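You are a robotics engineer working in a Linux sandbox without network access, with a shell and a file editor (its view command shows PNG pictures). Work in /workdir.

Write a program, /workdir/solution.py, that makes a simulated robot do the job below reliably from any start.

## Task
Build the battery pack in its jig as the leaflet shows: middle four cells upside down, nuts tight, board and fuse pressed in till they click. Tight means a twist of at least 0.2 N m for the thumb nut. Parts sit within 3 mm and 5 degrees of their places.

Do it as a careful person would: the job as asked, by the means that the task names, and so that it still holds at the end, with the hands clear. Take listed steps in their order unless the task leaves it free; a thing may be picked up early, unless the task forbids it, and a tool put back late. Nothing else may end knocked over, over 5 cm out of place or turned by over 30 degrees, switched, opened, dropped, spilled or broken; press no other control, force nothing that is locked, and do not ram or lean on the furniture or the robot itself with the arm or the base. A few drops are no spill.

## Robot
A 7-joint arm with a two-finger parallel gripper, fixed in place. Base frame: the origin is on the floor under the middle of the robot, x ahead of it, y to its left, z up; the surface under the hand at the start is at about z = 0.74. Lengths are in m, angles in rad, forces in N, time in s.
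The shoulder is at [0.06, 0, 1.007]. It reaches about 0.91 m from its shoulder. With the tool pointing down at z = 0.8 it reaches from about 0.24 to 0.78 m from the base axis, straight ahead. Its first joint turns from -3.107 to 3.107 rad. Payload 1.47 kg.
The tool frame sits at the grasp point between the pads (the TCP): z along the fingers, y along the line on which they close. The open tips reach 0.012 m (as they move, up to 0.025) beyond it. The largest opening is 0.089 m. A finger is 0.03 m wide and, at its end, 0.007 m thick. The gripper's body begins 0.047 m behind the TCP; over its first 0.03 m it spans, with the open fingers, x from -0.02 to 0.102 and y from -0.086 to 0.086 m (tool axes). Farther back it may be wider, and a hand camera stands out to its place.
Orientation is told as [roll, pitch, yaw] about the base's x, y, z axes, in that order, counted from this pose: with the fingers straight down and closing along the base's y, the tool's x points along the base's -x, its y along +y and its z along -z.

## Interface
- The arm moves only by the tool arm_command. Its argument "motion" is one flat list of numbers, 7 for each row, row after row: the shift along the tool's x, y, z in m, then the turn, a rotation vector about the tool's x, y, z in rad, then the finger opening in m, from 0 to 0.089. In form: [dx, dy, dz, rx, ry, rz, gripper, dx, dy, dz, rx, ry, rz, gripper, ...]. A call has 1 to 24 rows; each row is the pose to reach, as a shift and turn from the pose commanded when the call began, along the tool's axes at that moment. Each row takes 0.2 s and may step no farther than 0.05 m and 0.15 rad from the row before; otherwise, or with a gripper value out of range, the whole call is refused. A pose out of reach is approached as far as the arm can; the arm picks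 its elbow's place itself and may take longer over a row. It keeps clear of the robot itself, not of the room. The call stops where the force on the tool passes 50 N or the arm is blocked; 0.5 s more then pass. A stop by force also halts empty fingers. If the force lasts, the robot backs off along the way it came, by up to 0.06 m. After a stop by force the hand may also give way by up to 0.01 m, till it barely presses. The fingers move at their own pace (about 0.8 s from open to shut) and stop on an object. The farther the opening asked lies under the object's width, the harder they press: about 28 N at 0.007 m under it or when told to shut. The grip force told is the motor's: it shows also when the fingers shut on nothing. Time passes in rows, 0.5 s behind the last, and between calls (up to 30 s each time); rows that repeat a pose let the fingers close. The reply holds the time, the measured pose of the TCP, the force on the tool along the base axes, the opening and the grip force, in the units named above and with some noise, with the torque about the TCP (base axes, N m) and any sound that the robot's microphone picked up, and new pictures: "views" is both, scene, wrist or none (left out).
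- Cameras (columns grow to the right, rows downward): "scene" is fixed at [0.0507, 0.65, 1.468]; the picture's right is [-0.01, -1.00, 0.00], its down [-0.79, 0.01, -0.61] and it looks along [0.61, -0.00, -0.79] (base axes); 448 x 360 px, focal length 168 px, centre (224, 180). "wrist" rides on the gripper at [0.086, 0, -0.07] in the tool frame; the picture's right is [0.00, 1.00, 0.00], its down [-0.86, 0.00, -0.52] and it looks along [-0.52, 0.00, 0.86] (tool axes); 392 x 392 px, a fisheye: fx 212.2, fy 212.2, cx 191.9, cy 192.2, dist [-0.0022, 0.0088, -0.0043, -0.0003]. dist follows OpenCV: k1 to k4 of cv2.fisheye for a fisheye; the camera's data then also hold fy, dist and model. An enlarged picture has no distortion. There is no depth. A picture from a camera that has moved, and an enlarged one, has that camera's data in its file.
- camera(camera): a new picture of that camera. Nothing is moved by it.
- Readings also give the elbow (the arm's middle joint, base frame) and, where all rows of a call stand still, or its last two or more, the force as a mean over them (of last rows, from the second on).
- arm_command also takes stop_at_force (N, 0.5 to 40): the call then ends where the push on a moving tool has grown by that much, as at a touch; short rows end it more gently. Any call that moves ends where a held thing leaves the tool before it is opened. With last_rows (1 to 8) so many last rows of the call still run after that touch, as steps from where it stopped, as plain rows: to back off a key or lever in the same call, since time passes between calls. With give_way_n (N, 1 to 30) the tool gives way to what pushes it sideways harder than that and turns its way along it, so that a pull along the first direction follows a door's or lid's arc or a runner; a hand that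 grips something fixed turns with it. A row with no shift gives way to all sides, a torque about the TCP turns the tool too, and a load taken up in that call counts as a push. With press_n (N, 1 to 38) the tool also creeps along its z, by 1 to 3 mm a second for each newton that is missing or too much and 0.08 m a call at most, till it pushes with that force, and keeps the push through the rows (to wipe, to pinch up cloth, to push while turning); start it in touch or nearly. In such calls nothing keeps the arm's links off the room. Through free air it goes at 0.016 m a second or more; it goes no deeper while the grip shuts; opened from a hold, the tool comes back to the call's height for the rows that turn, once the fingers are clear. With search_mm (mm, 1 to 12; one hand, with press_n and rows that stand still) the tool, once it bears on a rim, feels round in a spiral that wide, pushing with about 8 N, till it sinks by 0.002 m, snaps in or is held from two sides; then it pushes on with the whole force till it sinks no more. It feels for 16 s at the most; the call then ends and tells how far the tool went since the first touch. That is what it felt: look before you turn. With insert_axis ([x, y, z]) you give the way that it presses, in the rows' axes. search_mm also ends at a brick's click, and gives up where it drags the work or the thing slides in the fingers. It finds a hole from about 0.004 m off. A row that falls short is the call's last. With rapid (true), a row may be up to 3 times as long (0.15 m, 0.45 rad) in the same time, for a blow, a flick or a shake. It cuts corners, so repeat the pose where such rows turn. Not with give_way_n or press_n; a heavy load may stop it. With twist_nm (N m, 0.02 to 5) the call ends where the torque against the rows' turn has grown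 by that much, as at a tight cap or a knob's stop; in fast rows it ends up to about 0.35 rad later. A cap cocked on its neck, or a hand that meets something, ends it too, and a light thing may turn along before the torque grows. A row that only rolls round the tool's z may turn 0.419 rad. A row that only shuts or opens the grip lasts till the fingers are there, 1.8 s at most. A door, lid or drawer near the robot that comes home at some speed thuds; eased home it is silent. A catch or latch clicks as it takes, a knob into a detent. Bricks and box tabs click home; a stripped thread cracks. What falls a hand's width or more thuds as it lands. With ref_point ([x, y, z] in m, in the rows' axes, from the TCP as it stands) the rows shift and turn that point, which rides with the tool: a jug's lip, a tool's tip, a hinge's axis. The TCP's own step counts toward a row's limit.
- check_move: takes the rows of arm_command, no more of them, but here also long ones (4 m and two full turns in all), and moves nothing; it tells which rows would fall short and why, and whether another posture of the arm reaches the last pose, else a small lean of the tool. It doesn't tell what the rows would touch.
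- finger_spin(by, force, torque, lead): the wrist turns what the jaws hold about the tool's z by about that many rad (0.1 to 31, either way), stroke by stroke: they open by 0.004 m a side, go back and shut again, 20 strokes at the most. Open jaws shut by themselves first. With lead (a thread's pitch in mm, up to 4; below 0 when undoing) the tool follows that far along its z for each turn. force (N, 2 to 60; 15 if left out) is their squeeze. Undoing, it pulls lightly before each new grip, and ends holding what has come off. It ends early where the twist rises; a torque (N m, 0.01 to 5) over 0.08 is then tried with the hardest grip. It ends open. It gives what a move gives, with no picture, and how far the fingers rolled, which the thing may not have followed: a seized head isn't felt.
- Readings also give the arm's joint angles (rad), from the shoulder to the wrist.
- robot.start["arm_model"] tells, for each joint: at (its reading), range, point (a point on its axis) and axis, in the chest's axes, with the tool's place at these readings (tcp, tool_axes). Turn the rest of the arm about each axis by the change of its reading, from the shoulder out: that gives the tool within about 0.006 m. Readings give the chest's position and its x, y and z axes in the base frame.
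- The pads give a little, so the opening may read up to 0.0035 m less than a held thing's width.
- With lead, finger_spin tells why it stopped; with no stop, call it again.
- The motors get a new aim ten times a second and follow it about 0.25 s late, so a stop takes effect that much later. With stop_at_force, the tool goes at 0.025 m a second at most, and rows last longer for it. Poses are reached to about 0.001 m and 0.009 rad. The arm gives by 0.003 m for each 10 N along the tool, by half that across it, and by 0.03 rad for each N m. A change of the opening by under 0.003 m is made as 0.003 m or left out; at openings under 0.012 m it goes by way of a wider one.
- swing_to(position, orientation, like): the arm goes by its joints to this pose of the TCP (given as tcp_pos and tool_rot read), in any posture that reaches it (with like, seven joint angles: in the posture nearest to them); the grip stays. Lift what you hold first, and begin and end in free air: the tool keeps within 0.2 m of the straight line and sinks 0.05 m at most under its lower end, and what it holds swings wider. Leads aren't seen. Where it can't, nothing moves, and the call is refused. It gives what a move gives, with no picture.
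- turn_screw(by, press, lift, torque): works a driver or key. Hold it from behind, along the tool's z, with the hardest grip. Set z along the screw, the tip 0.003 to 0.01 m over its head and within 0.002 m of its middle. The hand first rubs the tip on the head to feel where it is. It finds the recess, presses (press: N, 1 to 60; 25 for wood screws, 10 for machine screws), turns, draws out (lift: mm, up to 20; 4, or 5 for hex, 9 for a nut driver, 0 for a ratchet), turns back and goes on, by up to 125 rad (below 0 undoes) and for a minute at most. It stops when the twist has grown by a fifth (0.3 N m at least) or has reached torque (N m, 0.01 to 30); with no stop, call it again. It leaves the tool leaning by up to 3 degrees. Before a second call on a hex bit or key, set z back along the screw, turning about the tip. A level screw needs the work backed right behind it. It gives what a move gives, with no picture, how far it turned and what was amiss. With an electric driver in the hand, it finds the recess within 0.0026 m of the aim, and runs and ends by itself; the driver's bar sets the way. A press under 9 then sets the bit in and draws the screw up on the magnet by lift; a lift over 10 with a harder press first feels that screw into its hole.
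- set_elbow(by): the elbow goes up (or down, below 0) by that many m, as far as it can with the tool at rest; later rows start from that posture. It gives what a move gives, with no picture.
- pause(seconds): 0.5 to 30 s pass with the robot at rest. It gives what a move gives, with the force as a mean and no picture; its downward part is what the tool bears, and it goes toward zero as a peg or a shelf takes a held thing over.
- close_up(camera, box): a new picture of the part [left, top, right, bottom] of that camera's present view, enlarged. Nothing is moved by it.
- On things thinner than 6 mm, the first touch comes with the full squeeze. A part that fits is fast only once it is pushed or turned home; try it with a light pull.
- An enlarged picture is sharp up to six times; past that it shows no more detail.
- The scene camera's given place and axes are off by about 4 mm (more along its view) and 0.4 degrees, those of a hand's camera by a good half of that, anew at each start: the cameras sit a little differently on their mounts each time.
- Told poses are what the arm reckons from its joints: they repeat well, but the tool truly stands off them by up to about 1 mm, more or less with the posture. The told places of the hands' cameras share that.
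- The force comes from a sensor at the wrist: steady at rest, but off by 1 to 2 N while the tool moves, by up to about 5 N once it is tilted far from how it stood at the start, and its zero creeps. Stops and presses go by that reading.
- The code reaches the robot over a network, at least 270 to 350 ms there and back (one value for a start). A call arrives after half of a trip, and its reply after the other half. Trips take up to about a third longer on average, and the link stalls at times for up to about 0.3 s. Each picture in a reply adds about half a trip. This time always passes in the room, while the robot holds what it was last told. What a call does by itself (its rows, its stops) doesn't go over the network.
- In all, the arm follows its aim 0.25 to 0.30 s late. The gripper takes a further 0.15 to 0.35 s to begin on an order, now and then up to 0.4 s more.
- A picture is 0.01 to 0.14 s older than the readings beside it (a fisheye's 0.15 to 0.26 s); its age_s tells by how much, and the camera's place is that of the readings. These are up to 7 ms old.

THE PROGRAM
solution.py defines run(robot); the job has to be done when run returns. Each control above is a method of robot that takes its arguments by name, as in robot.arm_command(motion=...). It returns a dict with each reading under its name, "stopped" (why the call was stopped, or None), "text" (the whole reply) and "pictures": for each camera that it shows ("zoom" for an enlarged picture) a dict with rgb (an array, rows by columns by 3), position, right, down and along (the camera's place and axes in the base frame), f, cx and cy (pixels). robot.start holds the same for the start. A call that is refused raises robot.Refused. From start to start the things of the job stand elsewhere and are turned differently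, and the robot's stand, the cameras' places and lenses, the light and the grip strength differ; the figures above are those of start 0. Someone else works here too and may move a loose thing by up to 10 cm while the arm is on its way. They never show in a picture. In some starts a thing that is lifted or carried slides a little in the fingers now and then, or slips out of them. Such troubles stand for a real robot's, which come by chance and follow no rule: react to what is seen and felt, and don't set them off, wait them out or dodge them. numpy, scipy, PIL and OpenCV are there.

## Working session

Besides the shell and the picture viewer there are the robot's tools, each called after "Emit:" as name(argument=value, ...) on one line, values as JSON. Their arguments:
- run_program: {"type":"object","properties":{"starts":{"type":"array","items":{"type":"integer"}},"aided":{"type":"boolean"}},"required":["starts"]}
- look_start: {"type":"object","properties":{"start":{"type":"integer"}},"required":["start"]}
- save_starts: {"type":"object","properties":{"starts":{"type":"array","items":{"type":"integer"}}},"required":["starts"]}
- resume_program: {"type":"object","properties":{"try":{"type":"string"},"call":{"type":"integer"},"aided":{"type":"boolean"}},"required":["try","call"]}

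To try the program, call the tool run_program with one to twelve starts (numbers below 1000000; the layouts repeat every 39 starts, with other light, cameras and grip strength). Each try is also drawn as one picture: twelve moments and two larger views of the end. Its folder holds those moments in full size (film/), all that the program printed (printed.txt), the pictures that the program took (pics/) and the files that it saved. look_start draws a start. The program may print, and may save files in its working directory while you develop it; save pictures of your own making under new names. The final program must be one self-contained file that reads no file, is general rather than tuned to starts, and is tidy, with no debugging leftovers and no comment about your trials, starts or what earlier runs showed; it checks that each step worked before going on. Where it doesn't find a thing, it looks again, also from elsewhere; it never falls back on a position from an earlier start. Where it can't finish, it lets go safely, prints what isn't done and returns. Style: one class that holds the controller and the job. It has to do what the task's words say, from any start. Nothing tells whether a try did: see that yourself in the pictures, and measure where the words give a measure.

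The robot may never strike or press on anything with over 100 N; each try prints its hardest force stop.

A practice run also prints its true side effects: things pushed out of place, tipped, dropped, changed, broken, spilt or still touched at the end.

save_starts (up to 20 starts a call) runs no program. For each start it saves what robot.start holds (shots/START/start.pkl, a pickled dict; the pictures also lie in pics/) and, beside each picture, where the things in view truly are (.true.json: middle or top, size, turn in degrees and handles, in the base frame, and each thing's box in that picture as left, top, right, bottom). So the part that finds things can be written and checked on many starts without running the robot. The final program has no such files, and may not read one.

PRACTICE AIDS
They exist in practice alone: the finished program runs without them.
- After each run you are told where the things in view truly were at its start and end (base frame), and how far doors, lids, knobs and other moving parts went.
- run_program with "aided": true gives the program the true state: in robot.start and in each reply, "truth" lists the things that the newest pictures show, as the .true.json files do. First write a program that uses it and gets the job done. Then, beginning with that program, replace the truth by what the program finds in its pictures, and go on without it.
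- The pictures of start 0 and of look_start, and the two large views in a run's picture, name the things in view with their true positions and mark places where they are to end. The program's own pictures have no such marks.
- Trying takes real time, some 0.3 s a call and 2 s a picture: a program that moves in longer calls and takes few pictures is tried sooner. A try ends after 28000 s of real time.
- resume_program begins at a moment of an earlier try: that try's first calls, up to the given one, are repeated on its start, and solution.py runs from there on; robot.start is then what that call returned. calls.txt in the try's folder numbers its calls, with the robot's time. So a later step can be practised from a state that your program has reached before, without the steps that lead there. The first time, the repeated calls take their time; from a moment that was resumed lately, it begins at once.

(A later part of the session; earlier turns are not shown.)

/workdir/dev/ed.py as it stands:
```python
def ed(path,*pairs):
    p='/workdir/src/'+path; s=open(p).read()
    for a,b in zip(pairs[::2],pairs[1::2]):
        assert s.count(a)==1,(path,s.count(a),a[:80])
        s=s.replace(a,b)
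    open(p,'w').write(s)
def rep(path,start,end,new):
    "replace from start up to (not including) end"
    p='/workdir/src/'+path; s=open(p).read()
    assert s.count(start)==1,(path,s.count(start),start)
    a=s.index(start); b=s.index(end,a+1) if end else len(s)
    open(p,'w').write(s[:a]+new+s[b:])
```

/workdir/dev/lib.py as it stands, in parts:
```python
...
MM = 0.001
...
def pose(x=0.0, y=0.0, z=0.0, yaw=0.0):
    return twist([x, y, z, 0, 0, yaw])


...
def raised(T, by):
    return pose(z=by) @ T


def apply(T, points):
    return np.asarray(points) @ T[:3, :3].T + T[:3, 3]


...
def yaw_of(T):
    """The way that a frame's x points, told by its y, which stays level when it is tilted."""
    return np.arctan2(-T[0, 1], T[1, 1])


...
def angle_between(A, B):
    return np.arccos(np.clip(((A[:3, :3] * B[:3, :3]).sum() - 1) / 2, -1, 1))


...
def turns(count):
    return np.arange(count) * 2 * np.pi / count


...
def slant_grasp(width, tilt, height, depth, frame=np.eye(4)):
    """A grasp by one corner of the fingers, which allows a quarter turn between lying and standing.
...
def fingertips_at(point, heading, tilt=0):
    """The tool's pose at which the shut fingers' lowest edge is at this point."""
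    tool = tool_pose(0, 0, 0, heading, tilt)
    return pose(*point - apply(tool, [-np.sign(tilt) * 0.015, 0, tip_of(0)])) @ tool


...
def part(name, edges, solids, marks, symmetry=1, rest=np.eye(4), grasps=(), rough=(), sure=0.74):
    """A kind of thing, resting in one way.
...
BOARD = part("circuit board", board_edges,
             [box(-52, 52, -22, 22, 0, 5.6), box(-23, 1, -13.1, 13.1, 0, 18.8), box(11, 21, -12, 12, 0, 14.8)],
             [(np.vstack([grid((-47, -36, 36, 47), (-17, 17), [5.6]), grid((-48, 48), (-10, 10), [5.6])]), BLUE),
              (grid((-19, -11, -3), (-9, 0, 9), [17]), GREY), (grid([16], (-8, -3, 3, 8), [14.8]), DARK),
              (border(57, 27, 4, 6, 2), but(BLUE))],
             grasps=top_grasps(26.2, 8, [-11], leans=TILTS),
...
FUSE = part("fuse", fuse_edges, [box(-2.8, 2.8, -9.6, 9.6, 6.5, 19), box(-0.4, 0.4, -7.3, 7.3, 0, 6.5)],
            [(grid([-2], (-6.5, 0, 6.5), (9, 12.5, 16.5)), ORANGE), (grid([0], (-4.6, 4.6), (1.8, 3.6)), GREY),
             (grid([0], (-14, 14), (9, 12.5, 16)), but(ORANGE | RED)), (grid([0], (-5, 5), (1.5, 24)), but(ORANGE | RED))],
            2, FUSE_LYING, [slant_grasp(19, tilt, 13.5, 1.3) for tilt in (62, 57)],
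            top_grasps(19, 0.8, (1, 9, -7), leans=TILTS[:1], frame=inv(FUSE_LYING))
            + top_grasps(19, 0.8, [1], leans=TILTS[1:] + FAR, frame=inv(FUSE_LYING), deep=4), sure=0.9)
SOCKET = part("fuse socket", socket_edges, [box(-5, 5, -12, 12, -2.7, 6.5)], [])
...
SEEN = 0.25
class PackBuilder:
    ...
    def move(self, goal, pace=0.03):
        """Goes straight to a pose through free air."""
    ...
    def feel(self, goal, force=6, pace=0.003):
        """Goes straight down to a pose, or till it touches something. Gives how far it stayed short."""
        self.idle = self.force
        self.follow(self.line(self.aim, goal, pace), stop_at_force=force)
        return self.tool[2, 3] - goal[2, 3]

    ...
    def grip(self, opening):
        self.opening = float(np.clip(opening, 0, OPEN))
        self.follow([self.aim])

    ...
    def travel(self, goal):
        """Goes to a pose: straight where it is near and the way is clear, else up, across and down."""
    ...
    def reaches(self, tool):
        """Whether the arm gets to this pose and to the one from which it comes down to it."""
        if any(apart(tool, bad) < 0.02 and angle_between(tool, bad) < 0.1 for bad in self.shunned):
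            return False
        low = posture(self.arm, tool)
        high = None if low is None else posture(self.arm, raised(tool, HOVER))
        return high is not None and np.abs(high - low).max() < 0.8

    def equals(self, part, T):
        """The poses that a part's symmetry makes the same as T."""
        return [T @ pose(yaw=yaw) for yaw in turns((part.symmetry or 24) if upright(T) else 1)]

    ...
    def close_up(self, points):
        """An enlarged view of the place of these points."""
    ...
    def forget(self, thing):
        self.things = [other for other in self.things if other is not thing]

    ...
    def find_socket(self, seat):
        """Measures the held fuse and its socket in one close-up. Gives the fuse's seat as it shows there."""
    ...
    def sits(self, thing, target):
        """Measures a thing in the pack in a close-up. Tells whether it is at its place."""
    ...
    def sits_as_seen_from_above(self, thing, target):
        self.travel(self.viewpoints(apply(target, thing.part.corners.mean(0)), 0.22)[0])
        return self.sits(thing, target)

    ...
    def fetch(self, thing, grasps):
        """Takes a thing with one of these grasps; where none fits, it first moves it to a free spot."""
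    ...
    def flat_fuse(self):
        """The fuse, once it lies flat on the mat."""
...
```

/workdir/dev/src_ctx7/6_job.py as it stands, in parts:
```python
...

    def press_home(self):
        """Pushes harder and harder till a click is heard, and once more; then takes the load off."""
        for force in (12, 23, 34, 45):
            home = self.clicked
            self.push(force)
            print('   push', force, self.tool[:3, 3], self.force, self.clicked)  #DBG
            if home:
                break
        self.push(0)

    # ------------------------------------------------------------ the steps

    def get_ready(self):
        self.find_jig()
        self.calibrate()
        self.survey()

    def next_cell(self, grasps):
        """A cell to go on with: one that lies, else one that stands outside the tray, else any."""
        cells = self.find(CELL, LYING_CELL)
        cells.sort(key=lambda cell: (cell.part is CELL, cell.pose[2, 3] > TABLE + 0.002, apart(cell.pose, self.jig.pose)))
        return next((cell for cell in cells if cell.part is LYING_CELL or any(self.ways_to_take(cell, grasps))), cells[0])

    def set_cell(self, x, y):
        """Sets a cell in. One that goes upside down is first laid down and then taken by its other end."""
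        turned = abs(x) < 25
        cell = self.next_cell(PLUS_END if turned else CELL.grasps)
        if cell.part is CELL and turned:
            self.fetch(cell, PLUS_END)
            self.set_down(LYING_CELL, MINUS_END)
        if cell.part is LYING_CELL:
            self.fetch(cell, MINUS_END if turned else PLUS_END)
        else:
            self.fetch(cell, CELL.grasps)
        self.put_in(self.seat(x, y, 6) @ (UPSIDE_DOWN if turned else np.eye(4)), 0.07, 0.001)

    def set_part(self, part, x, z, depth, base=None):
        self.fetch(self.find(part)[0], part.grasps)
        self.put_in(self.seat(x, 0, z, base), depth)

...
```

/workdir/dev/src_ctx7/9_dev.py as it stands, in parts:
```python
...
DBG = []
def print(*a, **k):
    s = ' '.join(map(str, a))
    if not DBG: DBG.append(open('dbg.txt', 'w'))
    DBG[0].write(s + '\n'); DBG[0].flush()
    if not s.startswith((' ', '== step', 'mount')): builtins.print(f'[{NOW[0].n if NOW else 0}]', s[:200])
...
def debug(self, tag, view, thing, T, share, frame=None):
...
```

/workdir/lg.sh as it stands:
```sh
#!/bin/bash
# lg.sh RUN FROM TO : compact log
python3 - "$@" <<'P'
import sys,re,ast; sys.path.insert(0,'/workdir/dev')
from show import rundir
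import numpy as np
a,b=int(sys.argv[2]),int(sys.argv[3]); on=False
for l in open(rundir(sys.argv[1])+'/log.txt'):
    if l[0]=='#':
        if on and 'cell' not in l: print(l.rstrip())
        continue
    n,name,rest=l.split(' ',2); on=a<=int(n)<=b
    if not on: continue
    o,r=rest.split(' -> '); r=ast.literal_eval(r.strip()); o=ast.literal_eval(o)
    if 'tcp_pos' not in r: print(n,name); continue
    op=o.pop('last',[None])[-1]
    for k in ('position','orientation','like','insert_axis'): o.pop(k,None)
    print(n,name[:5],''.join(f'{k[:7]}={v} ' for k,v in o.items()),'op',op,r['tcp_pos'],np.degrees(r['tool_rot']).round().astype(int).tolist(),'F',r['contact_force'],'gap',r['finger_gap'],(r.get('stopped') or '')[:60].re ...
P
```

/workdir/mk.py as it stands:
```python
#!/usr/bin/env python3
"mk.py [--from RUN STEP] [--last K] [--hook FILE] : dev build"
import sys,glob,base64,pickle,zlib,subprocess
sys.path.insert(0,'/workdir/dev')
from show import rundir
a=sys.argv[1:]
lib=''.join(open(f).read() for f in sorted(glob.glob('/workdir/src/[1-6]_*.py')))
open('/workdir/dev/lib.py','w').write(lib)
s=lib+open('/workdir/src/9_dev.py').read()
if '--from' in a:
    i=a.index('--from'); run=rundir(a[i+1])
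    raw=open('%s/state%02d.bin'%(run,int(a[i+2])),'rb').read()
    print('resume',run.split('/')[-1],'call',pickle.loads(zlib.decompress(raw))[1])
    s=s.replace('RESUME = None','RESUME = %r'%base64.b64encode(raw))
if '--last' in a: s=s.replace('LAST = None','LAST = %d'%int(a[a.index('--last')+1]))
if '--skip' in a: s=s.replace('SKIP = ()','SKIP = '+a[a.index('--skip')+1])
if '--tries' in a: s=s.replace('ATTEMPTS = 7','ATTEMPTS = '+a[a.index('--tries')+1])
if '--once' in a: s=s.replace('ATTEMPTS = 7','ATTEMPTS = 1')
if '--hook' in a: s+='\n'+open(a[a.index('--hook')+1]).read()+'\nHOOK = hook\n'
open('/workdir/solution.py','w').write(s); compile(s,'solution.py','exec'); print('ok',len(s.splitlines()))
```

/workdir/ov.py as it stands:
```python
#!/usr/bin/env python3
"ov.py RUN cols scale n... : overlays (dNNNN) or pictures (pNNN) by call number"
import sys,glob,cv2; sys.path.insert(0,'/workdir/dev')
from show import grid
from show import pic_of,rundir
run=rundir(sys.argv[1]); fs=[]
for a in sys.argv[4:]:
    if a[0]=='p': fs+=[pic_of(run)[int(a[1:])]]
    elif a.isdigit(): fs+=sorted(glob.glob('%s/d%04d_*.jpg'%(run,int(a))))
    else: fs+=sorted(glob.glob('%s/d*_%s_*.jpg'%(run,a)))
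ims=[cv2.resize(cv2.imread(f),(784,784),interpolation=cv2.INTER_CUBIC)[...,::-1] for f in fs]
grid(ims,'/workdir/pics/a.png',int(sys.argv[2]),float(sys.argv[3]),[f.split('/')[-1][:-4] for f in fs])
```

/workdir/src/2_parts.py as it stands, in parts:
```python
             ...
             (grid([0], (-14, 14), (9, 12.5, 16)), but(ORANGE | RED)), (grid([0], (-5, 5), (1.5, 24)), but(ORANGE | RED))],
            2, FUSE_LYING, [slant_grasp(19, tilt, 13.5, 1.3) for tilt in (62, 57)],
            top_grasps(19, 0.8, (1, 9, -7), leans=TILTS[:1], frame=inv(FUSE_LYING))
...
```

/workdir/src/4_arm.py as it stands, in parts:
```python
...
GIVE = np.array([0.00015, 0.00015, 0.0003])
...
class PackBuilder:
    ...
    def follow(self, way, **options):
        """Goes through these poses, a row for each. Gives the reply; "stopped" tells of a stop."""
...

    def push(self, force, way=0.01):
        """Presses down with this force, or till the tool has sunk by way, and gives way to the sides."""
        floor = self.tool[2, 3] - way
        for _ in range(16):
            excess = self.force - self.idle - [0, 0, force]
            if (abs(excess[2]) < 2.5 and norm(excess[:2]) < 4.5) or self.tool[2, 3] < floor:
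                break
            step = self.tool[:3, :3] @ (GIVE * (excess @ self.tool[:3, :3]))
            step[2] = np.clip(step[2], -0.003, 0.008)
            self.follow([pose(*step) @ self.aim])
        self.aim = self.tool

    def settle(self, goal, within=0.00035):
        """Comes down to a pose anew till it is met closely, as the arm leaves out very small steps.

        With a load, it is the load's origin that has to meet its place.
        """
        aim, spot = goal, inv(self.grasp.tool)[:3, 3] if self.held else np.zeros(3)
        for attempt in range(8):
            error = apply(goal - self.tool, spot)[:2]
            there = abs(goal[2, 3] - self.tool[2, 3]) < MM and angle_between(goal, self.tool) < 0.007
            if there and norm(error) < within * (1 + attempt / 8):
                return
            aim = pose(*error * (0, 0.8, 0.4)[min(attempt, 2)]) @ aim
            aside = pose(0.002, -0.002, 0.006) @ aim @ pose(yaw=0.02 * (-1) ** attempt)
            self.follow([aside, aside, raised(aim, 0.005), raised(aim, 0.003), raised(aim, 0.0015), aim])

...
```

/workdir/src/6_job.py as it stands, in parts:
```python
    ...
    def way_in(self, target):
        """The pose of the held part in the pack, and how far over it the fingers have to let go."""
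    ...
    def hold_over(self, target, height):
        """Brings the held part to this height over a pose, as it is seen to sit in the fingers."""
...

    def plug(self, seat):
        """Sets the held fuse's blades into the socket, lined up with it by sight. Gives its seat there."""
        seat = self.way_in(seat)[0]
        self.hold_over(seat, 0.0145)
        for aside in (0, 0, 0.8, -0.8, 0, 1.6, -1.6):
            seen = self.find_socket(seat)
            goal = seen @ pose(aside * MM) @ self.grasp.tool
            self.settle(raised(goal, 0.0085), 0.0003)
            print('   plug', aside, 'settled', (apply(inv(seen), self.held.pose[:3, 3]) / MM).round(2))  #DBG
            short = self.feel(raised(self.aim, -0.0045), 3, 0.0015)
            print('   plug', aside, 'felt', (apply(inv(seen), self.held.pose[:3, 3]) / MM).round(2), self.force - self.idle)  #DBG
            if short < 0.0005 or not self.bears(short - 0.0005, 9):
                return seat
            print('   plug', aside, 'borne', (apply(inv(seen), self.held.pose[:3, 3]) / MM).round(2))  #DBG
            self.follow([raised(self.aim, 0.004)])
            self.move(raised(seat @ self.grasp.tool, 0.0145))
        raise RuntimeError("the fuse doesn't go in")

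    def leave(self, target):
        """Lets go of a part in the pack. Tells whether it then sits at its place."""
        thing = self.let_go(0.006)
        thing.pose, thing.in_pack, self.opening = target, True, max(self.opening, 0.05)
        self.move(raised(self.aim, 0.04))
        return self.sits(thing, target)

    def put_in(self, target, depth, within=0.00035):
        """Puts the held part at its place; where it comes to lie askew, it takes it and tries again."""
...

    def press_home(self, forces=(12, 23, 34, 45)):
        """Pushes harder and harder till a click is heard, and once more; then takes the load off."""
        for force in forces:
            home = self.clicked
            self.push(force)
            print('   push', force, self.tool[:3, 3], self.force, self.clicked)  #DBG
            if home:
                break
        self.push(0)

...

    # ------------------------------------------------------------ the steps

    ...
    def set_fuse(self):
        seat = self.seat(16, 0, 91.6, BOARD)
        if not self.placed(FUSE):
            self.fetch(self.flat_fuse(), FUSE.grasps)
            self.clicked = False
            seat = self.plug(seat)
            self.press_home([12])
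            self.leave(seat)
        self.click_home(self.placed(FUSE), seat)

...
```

View /workdir/pics/a.png

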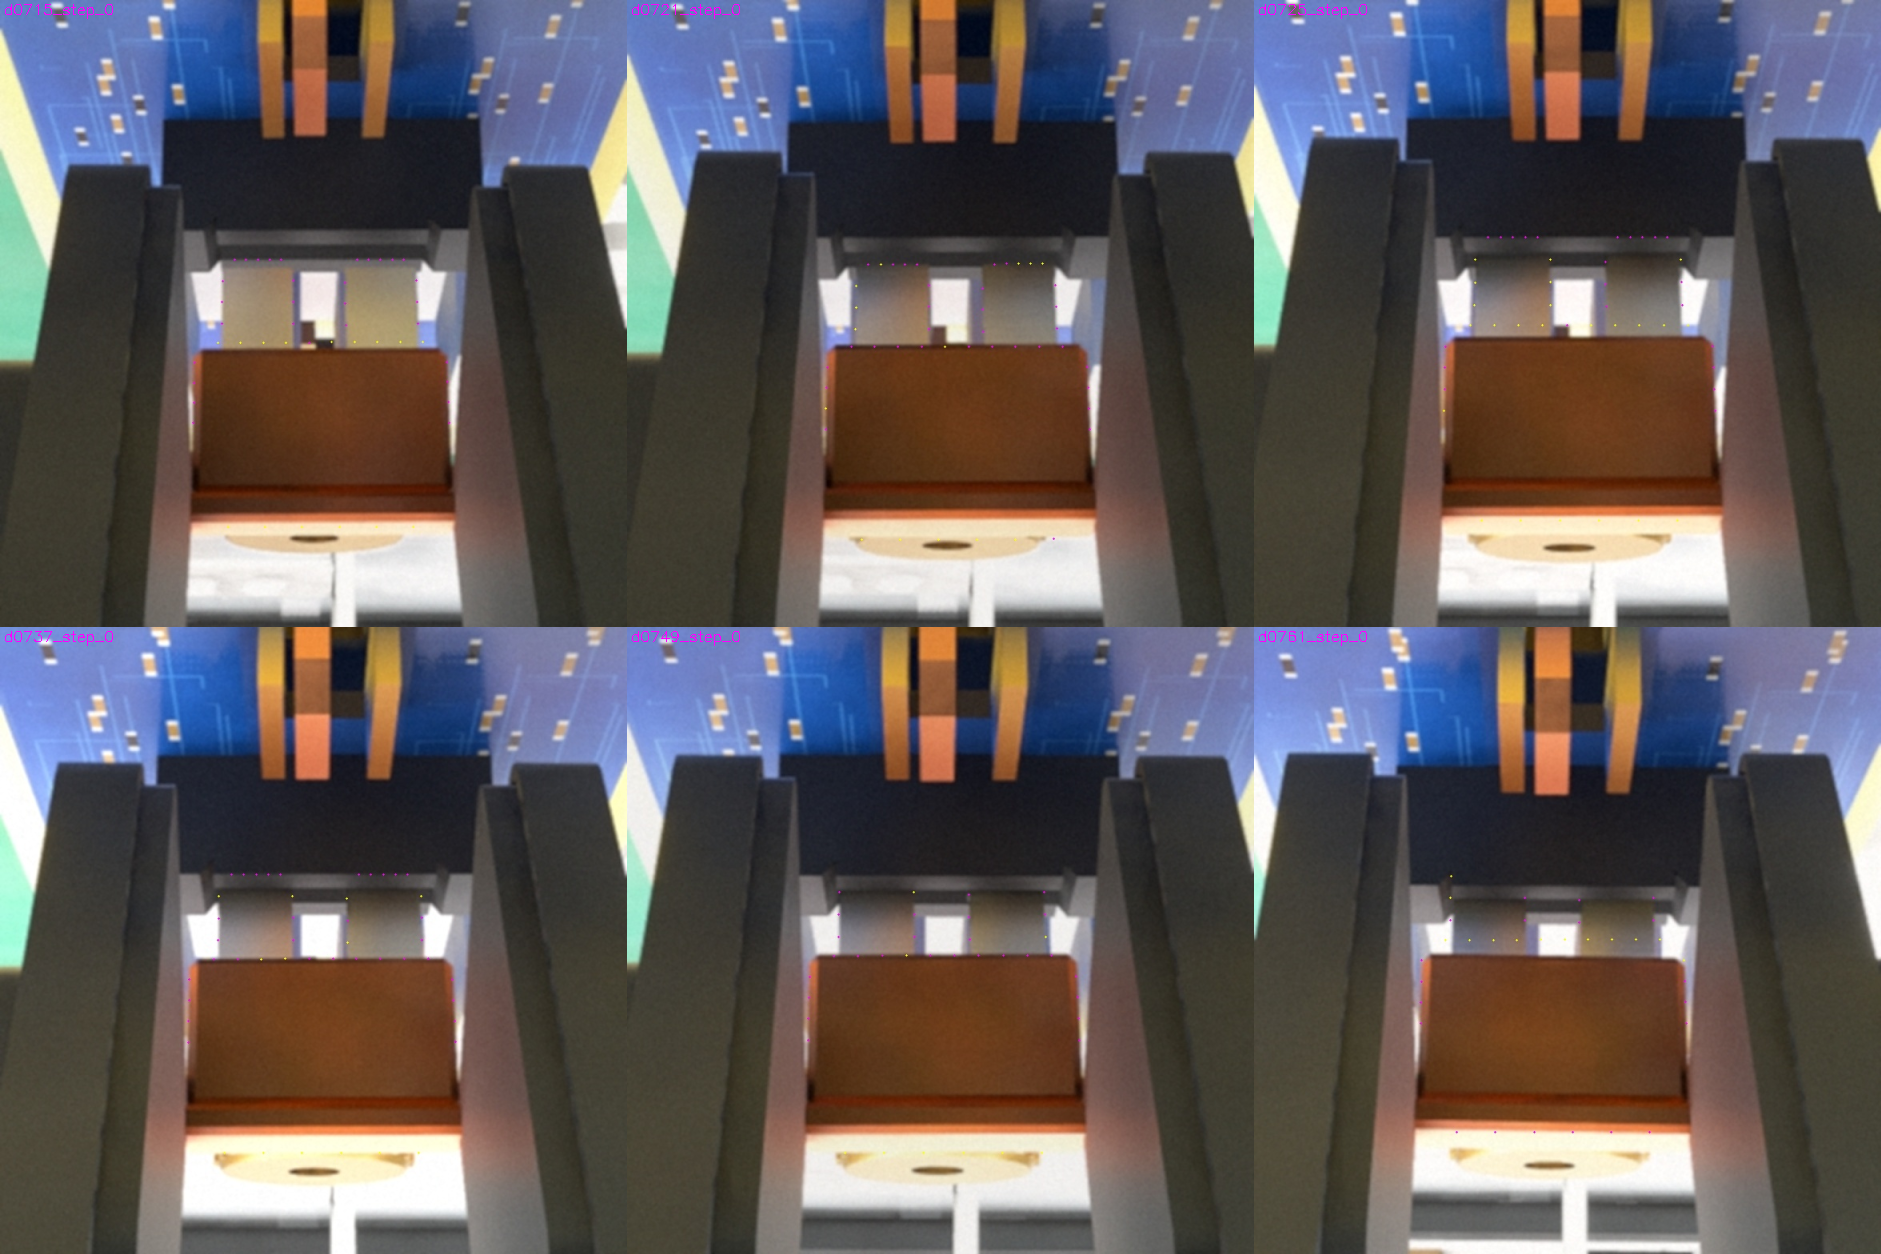

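```bash
cd /workdir && cat > dev/e.py <<'EOF'
from ed import *
ed('2_parts.py', 'slant_grasp(19, tilt, 13.5, 1.3)', 'slant_grasp(19, tilt, 15.3, 1.6)')
rep('4_arm.py', '    def push(self', '    def settle(', '''    def push(self, force, way=0.01, over=None):
        """Presses down with this force, or till the tool has sunk by way.

        The tool gives way to the sides, unless it is to stay over a pose.
        """
        floor = self.tool[2, 3] - way
        for _ in range(16):
            excess = self.force - self.idle - [0, 0, force]
            if (abs(excess[2]) < 2.5 and (over is not None or norm(excess[:2]) < 4.5)) or self.tool[2, 3] < floor:
                break
            step = self.tool[:3, :3] @ (GIVE * (excess @ self.tool[:3, :3]))
            if over is not None:
                step[:2] = 0.7 * (over - self.tool)[:2, 3]
            self.follow([pose(*step[:2], np.clip(step[2], -0.003, 0.008)) @ self.aim])
        self.aim = self.tool if over is None else self.aim

''')
EOF
sed -n 1,5p src/4_arm.py >/dev/null; grep -n "self.aim = self.tool" src/*.py
```

```text
src/4_arm.py:66:                self.aim = self.tool
src/4_arm.py:106:        self.aim = self.tool
src/4_arm.py:151:                self.aim = self.tool if reply["stopped"] else goal
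```

```bash
cd /workdir && sed -i 's/        self.aim = self.tool if over is None else self.aim/        self.aim = self.tool/' dev/e.py && cat >> dev/e.py <<'EOF'
rep('6_job.py', '    def plug(self', '    def leave(', '''    def plug(self, seat):
        """Sets the held fuse into the springs of its socket, lined up with it by sight. Gives its pose there.

        The grip on it is too small to press it home.
        """
        seat = self.way_in(seat)[0]
        self.hold_over(seat, 0.0145)
        for aside in (0, 0.8, -0.8):
            seen = self.find_socket(seat) @ pose(aside * MM)
            goal = seen @ self.grasp.tool
            self.settle(raised(goal, 0.0095), 0.0003)
            print('   plug', aside, 'settled', (apply(inv(seen), self.held.pose[:3, 3]) / MM).round(2))  #DBG
            self.feel(raised(self.aim, -0.0065), 3, 0.0015)
            print('   plug', aside, 'felt', (apply(inv(seen), self.held.pose[:3, 3]) / MM).round(2), self.force - self.idle)  #DBG
            self.push(13, 0.008, goal)
            print('   plug', aside, 'pushed', (apply(inv(seen), self.held.pose[:3, 3]) / MM).round(2), self.force - self.idle, self.clicked)  #DBG
            height = self.tool[2, 3] - goal[2, 3]
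            self.push(2, over=goal)
            print('   plug', aside, 'eased', (apply(inv(seen), self.held.pose[:3, 3]) / MM).round(2), self.force - self.idle, self.clicked)  #DBG
            if height < 0.006:
                return raised(seat, max(height, 0))
            self.follow([raised(self.aim, 0.005)])
            self.move(raised(goal, 0.0145))
        raise RuntimeError("the fuse doesn't go in")

''')
rep('6_job.py', '    def press_home(self', '    # ------------------------------------------------------------ the steps', '''    def press_home(self):
        """Pushes harder and harder till a click is heard, and once more; then takes the load off."""
        start = self.tool
        for force in (12, 23, 34, 45):
            home = self.clicked
            self.push(force, over=start)
            print('   push', force, self.tool[:3, 3], self.force, self.clicked)  #DBG
            if home:
                break
        self.push(0)

    def click_home(self, thing, seat):
        """Presses a part in the pack home with the fingertips, if it hasn't clicked yet, and checks that it sits."""
        seat, name = min(self.equals(thing.part, seat), key=lambda T: angle_between(T, thing.pose)), thing.part.name
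        if not self.clicked:
            if thing.score < SEEN:
                self.sits_as_seen_from_above(thing, thing.pose)
            top = max((middle + [0, 0, half[2]] for middle, half, _ in thing.part.solids), key=lambda point: point[2])
            tools = [fingertips_at(apply(seat, top), yaw_of(seat) + turn) for turn in turns(4)]
            tool = next((tool for tool in tools if self.reaches(tool)), tools[0])
            there = thing.score > SEEN
            if there:
                self.grip(0)
                self.travel(raised(tool, 0.02))
                short = self.feel(raised(tool, -0.004), 3, 0.002)
                print('   fingertips', round(short - 0.004, 4))  #DBG
                there = 0.002 < short < 0.012
                if there:
                    self.press_home()
                self.move(raised(self.aim, 0.03))
                self.grip(0.05)
                self.move(raised(self.aim, 0.03))
            if not there:
                self.forget(thing)
                raise RuntimeError(f"the {name} hasn't stayed in its place")
        if not (self.clicked and (self.sits(thing, seat) or self.sits_as_seen_from_above(thing, seat))):
            raise RuntimeError(f"the {name} hasn't clicked home")

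''')
ed('6_job.py', '''            seat = self.plug(seat)
            self.press_home([12])
            self.leave(seat)
''', '''            self.leave(self.plug(seat))
''')
EOF
cd dev && python3 e.py && cd .. && ./mk.py --from 18.2 21 --tries 2
```

```text
resume 018_start2 call 699
ok 1988
```

Emit:
resume_program(try="018_start2", call=699, aided=true)

```text
start 2: the program ran to its end; ended at 1711 s after 101 calls; force stops 0; side effects: none; picture: runs/024_start2/film.png
truly, at the start (base frame, m): round cell middle [0.099, 0.587, 0.779], turned -116.0 degrees; round cell middle [0.128, 0.557, 0.779], turned -69.0 degrees; round cell middle [0.157, 0.526, 0.779], turned -22.0 degrees; round cell middle [0.186, 0.496, 0.779], turned -115.0 degrees; round cell middle [0.13, 0.616, 0.779], turned -68.0 degrees; round cell middle [0.159, 0.586, 0.779], turned -21.0 degrees; round cell middle [0.188, 0.555, 0.779], turned -114.0 degrees; round cell middle [0.217, 0.525, 0.779], turned -67.0 degrees; round cell middle [0.219, 0.734, 0.775], turned -152.0 degrees; round cell middle [0.189, 0.615, 0.779], turned -113.0 degrees; round cell middle [0.218, 0.584, 0.779], turned -66.0 degrees; round cell middle [0.247, 0.554, 0.779], turned -19.0 degrees; upper cell holder middle [0.482, 0.062, 0.747], turned -30.0 degrees; long copper strip middle [0.256, 0.298, 0.75], turned 121.0 degrees; short copper strip middle [0.395, 0.484, 0.75], turned 51.0 degrees; clamp lid middle [0.53, 0.177, 0.76], turned -45.0 degrees
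truly, at the end (base frame, m): round cell middle [0.396, 0.364, 0.789], turned -125.0 degrees; round cell middle [0.378, 0.382, 0.789], turned -56.0 degrees; round cell middle [0.414, 0.381, 0.789], turned -85.0 degrees; round cell middle [0.361, 0.399, 0.789], turned 22.0 degrees; upper cell holder middle [0.361, 0.417, 0.819], turned -45.0 degrees; short copper strip middle [0.397, 0.382, 0.834], turned 135.0 degrees; clamp lid middle [0.36, 0.418, 0.829], turned -45.0 degrees; thumb nut middle [0.293, 0.485, 0.839], turned 22.0 degrees; thumb nut middle [0.428, 0.349, 0.839], turned -126.0 degrees; fused circuit board middle [0.369, 0.409, 0.841], turned -45.0 degrees; flat fuse middle [0.384, 0.386, 0.847], turned 135.0 degrees; lid rest middle [0.552, 0.156, 0.749], turned -45.0 degrees
[729] fuse: the fuse hasn't stayed in its place
[798] fuse: no fuse is to be seen
[800] == end call 800 t 1710.6 cpu 21
```

```bash
cd /workdir; cut -c1-170 runs/024_start2/dbg.txt; cut -c1-170 runs/024_start2/fits.txt
```

```text
== step 21 fuse call 699 t 0 cpu 0
   plug 0 settled [-0.12 -0.09  9.64]
   plug 0 felt [ 0.01 -0.58  6.79] [0.  0.5 1.7]
   plug 0 pushed [-0.06 -0.53  5.29] [-0.2  0.5 11.3] False
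   plug 0 eased [0.17 0.37 5.81] [1.4 1.3 3.7] False
  [727] sits fuse share 0.15 change [-0.  0.  0.] [0. 0. 0.] at [0.3812 0.3973 0.855 ] | vs flat fuse [-2.8 11.3  8. ] tilt 180
  [729] sits fuse share 0.00 change [-0.  0.  0.] [0. 0. 0.] at [0.3812 0.3973 0.855 ] | vs flat fuse [-2.8 11.3  8. ] tilt 180
fuse: the fuse hasn't stayed in its place
   tumbled 753 [[1.0, 0.0, 0.0, 0.217], [0.0, 1.0, 0.0, 0.544], [0.0, 0.0, 1.0, 0.77]] inf
   tumbled 763 [[1.0, 0.0, 0.0, 0.217], [0.0, 1.0, 0.0, 0.544], [0.0, 0.0, 1.0, 0.77]] inf
fuse: no fuse is to be seen
== end call 800 t 1710.6 cpu 21
   cells 0
  [703] measure fuse share 1.00 change [ 0.9 -2.5  0. ] [-0.  -0.  -2.5] at [0.544  0.268  0.7421] | vs flat fuse [ 0.  -0.   0.1] tilt 87
  [711] hold fuse share 0.80 change [-0.3 -0.2 -0.4] [ 0.  -0.1  0. ] at [0.3816 0.3975 0.8642] | vs flat fuse [0.6 0.5 0.2] tilt 1
  [712] hold fuse share 0.91 change [-0.  -0.  -0.1] [ 0. -0. -0.] at [0.3816 0.3975 0.8644] | vs flat fuse [0.6 0.5 0.4] tilt 1
  [712] socket fuse socket share 0.96 change [ 0.3 -0.1  0.3] [-0.  0.  0.] at [0.3811 0.3975 0.8427] | vs fused circui [ 12.1 -11.5   1.7] tilt 0
  [727] sits fuse share 0.15 change [-0.  0.  0.] [0. 0. 0.] at [0.3812 0.3973 0.855 ] | vs flat fuse [-2.8 11.3  8. ] tilt 180
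  [729] sits fuse share 0.00 change [-0.  0.  0.] [0. 0. 0.] at [0.3812 0.3973 0.855 ] | vs flat fuse [-2.8 11.3  8. ] tilt 180
```

```bash
cd /workdir && ./lg.sh 24.2 712 730 | cut -c1-150; ./ov.py 24.2 3 0.75 712 727 729
```

```text
712 close_up
713 arm_c rows=6  op 0.011 [0.3983, 0.3798, 0.878] [0, -33, 135] F [0.3, 0.4, -1.2] gap 0.0191  
714 arm_c stop_at=3 rows=5  op 0.011 [0.3986, 0.3802, 0.8751] [0, -33, 135] F [0.3, 0.9, 0.5] gap 0.0191 STOP 5: changed by as much a 
715 arm_c rows=1  op 0.011 [0.3985, 0.38, 0.8747] [0, -33, 135] F [-0.2, 1.3, 3.6] gap 0.0191  
716 arm_c rows=1  op 0.011 [0.3985, 0.38, 0.8739] [0, -33, 135] F [-0.4, 0.9, 6.0] gap 0.0191  
717 arm_c rows=1  op 0.011 [0.3987, 0.3801, 0.8736] [0, -33, 135] F [-0.9, 0.4, 7.5] gap 0.0191  
718 arm_c rows=1  op 0.011 [0.3986, 0.3799, 0.8735] [-1, -33, 135] F [0.5, 0.9, 8.8] gap 0.0191  
719 arm_c rows=1  op 0.011 [0.3986, 0.3798, 0.8734] [-1, -33, 135] F [0.1, 0.9, 10.1] gap 0.0191  
720 arm_c rows=1  op 0.011 [0.3985, 0.3798, 0.8734] [-1, -33, 135] F [1.1, 1.9, 6.9] gap 0.0191  
721 arm_c rows=1  op 0.011 [0.3983, 0.3797, 0.8737] [0, -33, 135] F [2.0, 2.9, 3.8] gap 0.0191  
722 arm_c rows=1  op 0.011 [0.3978, 0.3795, 0.8739] [0, -33, 135] F [2.7, 2.3, 3.5] gap 0.0191  
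723 arm_c rows=1  op 0.011 [0.3977, 0.3795, 0.8741] [0, -33, 135] F [1.7, 1.7, 2.5] gap 0.0191  
724 arm_c rows=1  op 0.025 [0.3964, 0.3791, 0.8719] [0, -33, 134] F [0.3, 0.7, -0.8] gap 0.0251  
725 arm_c rows=2  op 0.025 [0.3963, 0.3793, 0.8915] [0, -33, 134] F [0.0, 0.9, -1.0] gap 0.0251  
726 arm_c rows=2  op 0.05 [0.3958, 0.3793, 0.9318] [0, -33, 134] F [0.5, 0.4, -0.6] gap 0.0505  
727 close_up
728 swing  op None [0.3791, 0.3985, 0.9756] [0, 15, 135] F [0.2, 0.5, -1.1] gap 0.0505  
729 close_up
730 arm_c rows=1  op 0.089 [0.3794, 0.3988, 0.9755] [0, 15, 135] F [0.3, 0.2, -1.0] gap 0.0888  
```

View /workdir/pics/a.png

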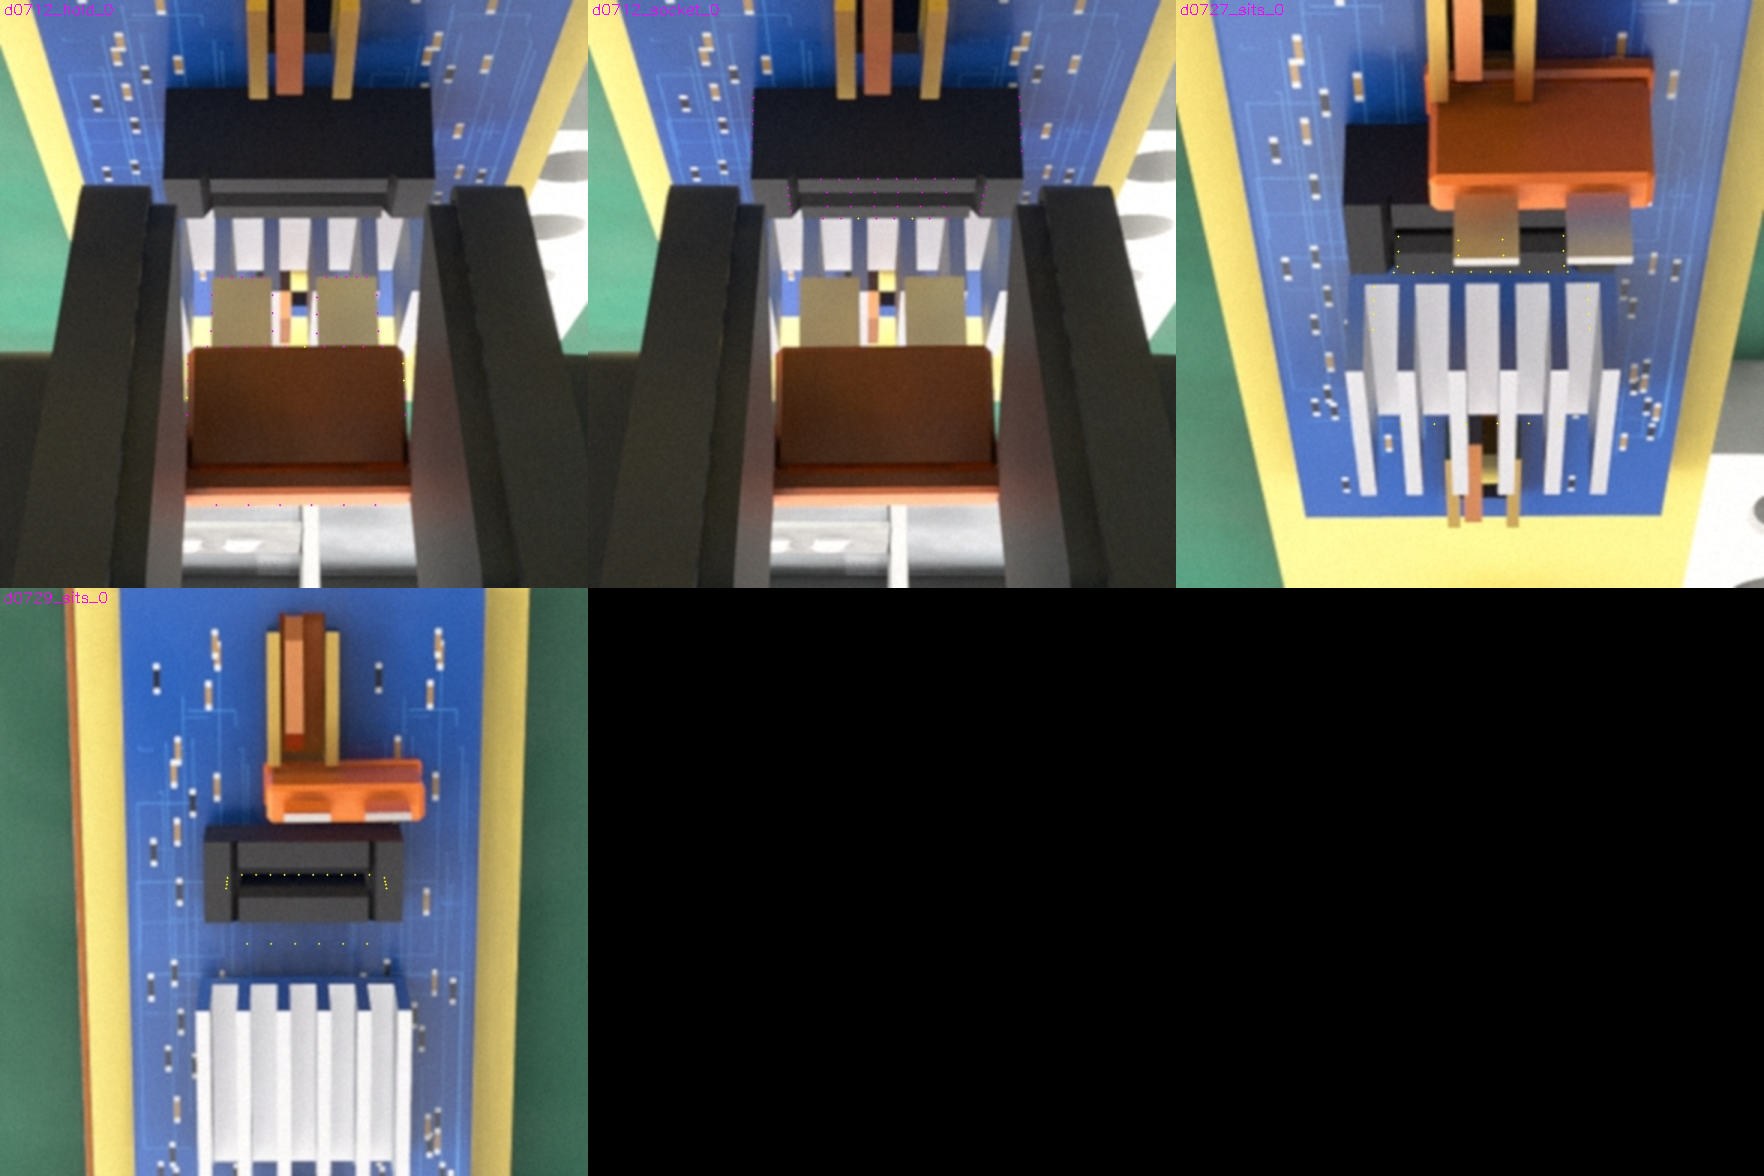

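```bash
cd /workdir && grep -h "push\|step 2[01]" runs/01[5678]_start*/dbg.txt | grep -v "step 21" | awk '{ if ($1=="==") printf "\n"; else printf "%s:%s%s ", $2, $(NF-1), ($NF=="True"?"*":"") }' | cut -c1-200; cat > dev/h7.py <<'EOF'
def hook(b):
    seat = b.seat(16, 0, 91.6, BOARD)
    b.fetch(b.flat_fuse(), FUSE.grasps)
    b.clicked = False
    seat = b.way_in(seat)[0]
    b.hold_over(seat, 0.0145)
    seen = b.find_socket(seat)
    goal = seen @ b.grasp.tool
    b.settle(raised(goal, 0.0095), 0.0003)
    b.idle = b.force
    def show(tag):
        view = b.close_up(np.vstack([apply(b.held.pose, FUSE.corners), apply(seat, SOCKET.corners)]))
        t = b.robot.truth; t = t['things'] if isinstance(t, dict) else t
        t = [x for x in t if x['name'] == 'flat fuse'][0]
        b.debug('step', view, b.held, b.held.pose, 1)
        print('   S', tag, b.robot.n, 'rigid', (apply(inv(seen), b.held.pose[:3, 3]) / MM).round(2), 'F', ((b.force - b.idle) @ seen[:3, :3]).round(1), b.clicked, t['centre'], t['foot_top_z'], t['tilt'])
    def step(dz):
        b.follow([pose(*(0.6 * (goal - b.tool)[:2, 3]), dz) @ b.aim])
    for top in (7, 11, 15, 19, 24):
        for k in range(14):
            if b.force[2] - b.idle[2] > top or b.clicked: break
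            step(-0.001); show('down')
        for k in range(10):
            if b.force[2] - b.idle[2] < 0.7: break
            step(0.0012); show('up  ')
        if b.clicked: break
    print('left', b.leave(seat), b.clicked)
EOF
./mk.py --from 18.2 21 --hook dev/h7.py
```

```text
12:11.2] 23:22.5] 34:34.4]* 45:44.1]* 
12:10.3] 23:20.7] 34:32.3]* 45:42.5]* 
12:10.5] 23:21.6] 34:32.1]* 45:43.6]* 
12:9.9] 23:20.5] 34:32.4]* 45:43.9]* 12:] 23:20.8]* 34:32.4]* 
12:9.2] 23:19.8]* 34:31.5]* 
12:10.1] 23:21.1]* 34:31.2]* 
12:8.7] 23:19.4]* 34:30.3]* 12:8.6] 23:19.1]* 34:30.7]* 
12:10.5] 23:21.4]* 34:32.3]* 12:] 23:] 34:32.1] 45:42.5] 12:10.7] 23:22.1]* 34:]* 
12:9.6] 23:20.4] 34:30.4]* 45:42.2]* 12:9.6] 23:20.1] 34:32.1] 45:42.3] 
12:10.8] 23:21.3] 34:32.5]* 45:]* 12:11.3] 23:21.5]* 34:32.6]* 
12:9.9] 23:21.1] 34:31.5]* 45:42.7]* 
12:9.3] 23:]* 34:32.4]* 12:9.7] 23:20.9]* 34:31.9]* 
12:10.1] 23:21.3] 34:32.4]* 45:42.8]* 
12:9.8] 23:20.7]* 34:31.9]* 12:9.6] 23:19.9] 34:31.2] 45:42.8] 12:] 23:21.5] 34:31.7] 45:42.8]* 
resume 018_start2 call 699
ok 2018
```

Emit:
resume_program(try="018_start2", call=699, aided=true)

```text
start 2: the program ran to its end; ended at 1758 s after 229 calls; force stops 0; side effects: none; picture: runs/025_start2/film.png
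truly, at the start (base frame, m): round cell middle [0.099, 0.587, 0.779], turned -116.0 degrees; round cell middle [0.128, 0.557, 0.779], turned -69.0 degrees; round cell middle [0.157, 0.526, 0.779], turned -22.0 degrees; round cell middle [0.186, 0.496, 0.779], turned -115.0 degrees; round cell middle [0.13, 0.616, 0.779], turned -68.0 degrees; round cell middle [0.159, 0.586, 0.779], turned -21.0 degrees; round cell middle [0.188, 0.555, 0.779], turned -114.0 degrees; round cell middle [0.217, 0.525, 0.779], turned -67.0 degrees; round cell middle [0.219, 0.734, 0.775], turned -152.0 degrees; round cell middle [0.189, 0.615, 0.779], turned -113.0 degrees; round cell middle [0.218, 0.584, 0.779], turned -66.0 degrees; round cell middle [0.247, 0.554, 0.779], turned -19.0 degrees; upper cell holder middle [0.482, 0.062, 0.747], turned -30.0 degrees; long copper strip middle [0.256, 0.298, 0.75], turned 121.0 degrees; short copper strip middle [0.395, 0.484, 0.75], turned 51.0 degrees; clamp lid middle [0.53, 0.177, 0.76], turned -45.0 degrees
truly, at the end (base frame, m): upper cell holder middle [0.361, 0.418, 0.819], turned -45.0 degrees; long copper strip middle [0.344, 0.435, 0.834], turned -45.0 degrees; short copper strip middle [0.397, 0.382, 0.834], turned 135.0 degrees; clamp lid middle [0.36, 0.418, 0.829], turned -45.0 degrees; thumb nut middle [0.293, 0.486, 0.839], turned 22.0 degrees; thumb nut middle [0.428, 0.349, 0.839], turned -126.0 degrees; fused circuit board middle [0.368, 0.409, 0.841], turned -45.0 degrees; flat fuse middle [0.387, 0.388, 0.847], turned 132.0 degrees; lower cell holder middle [0.36, 0.417, 0.794], turned -45.0 degrees; leaflet middle [0.546, 0.601, 0.873], turned -40.0 degrees; lid rest middle [0.552, 0.156, 0.749], turned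 -45.0 degrees; twelve-well cell stand middle [0.173, 0.571, 0.751], turned -46.0 degrees
[928] left False False
```

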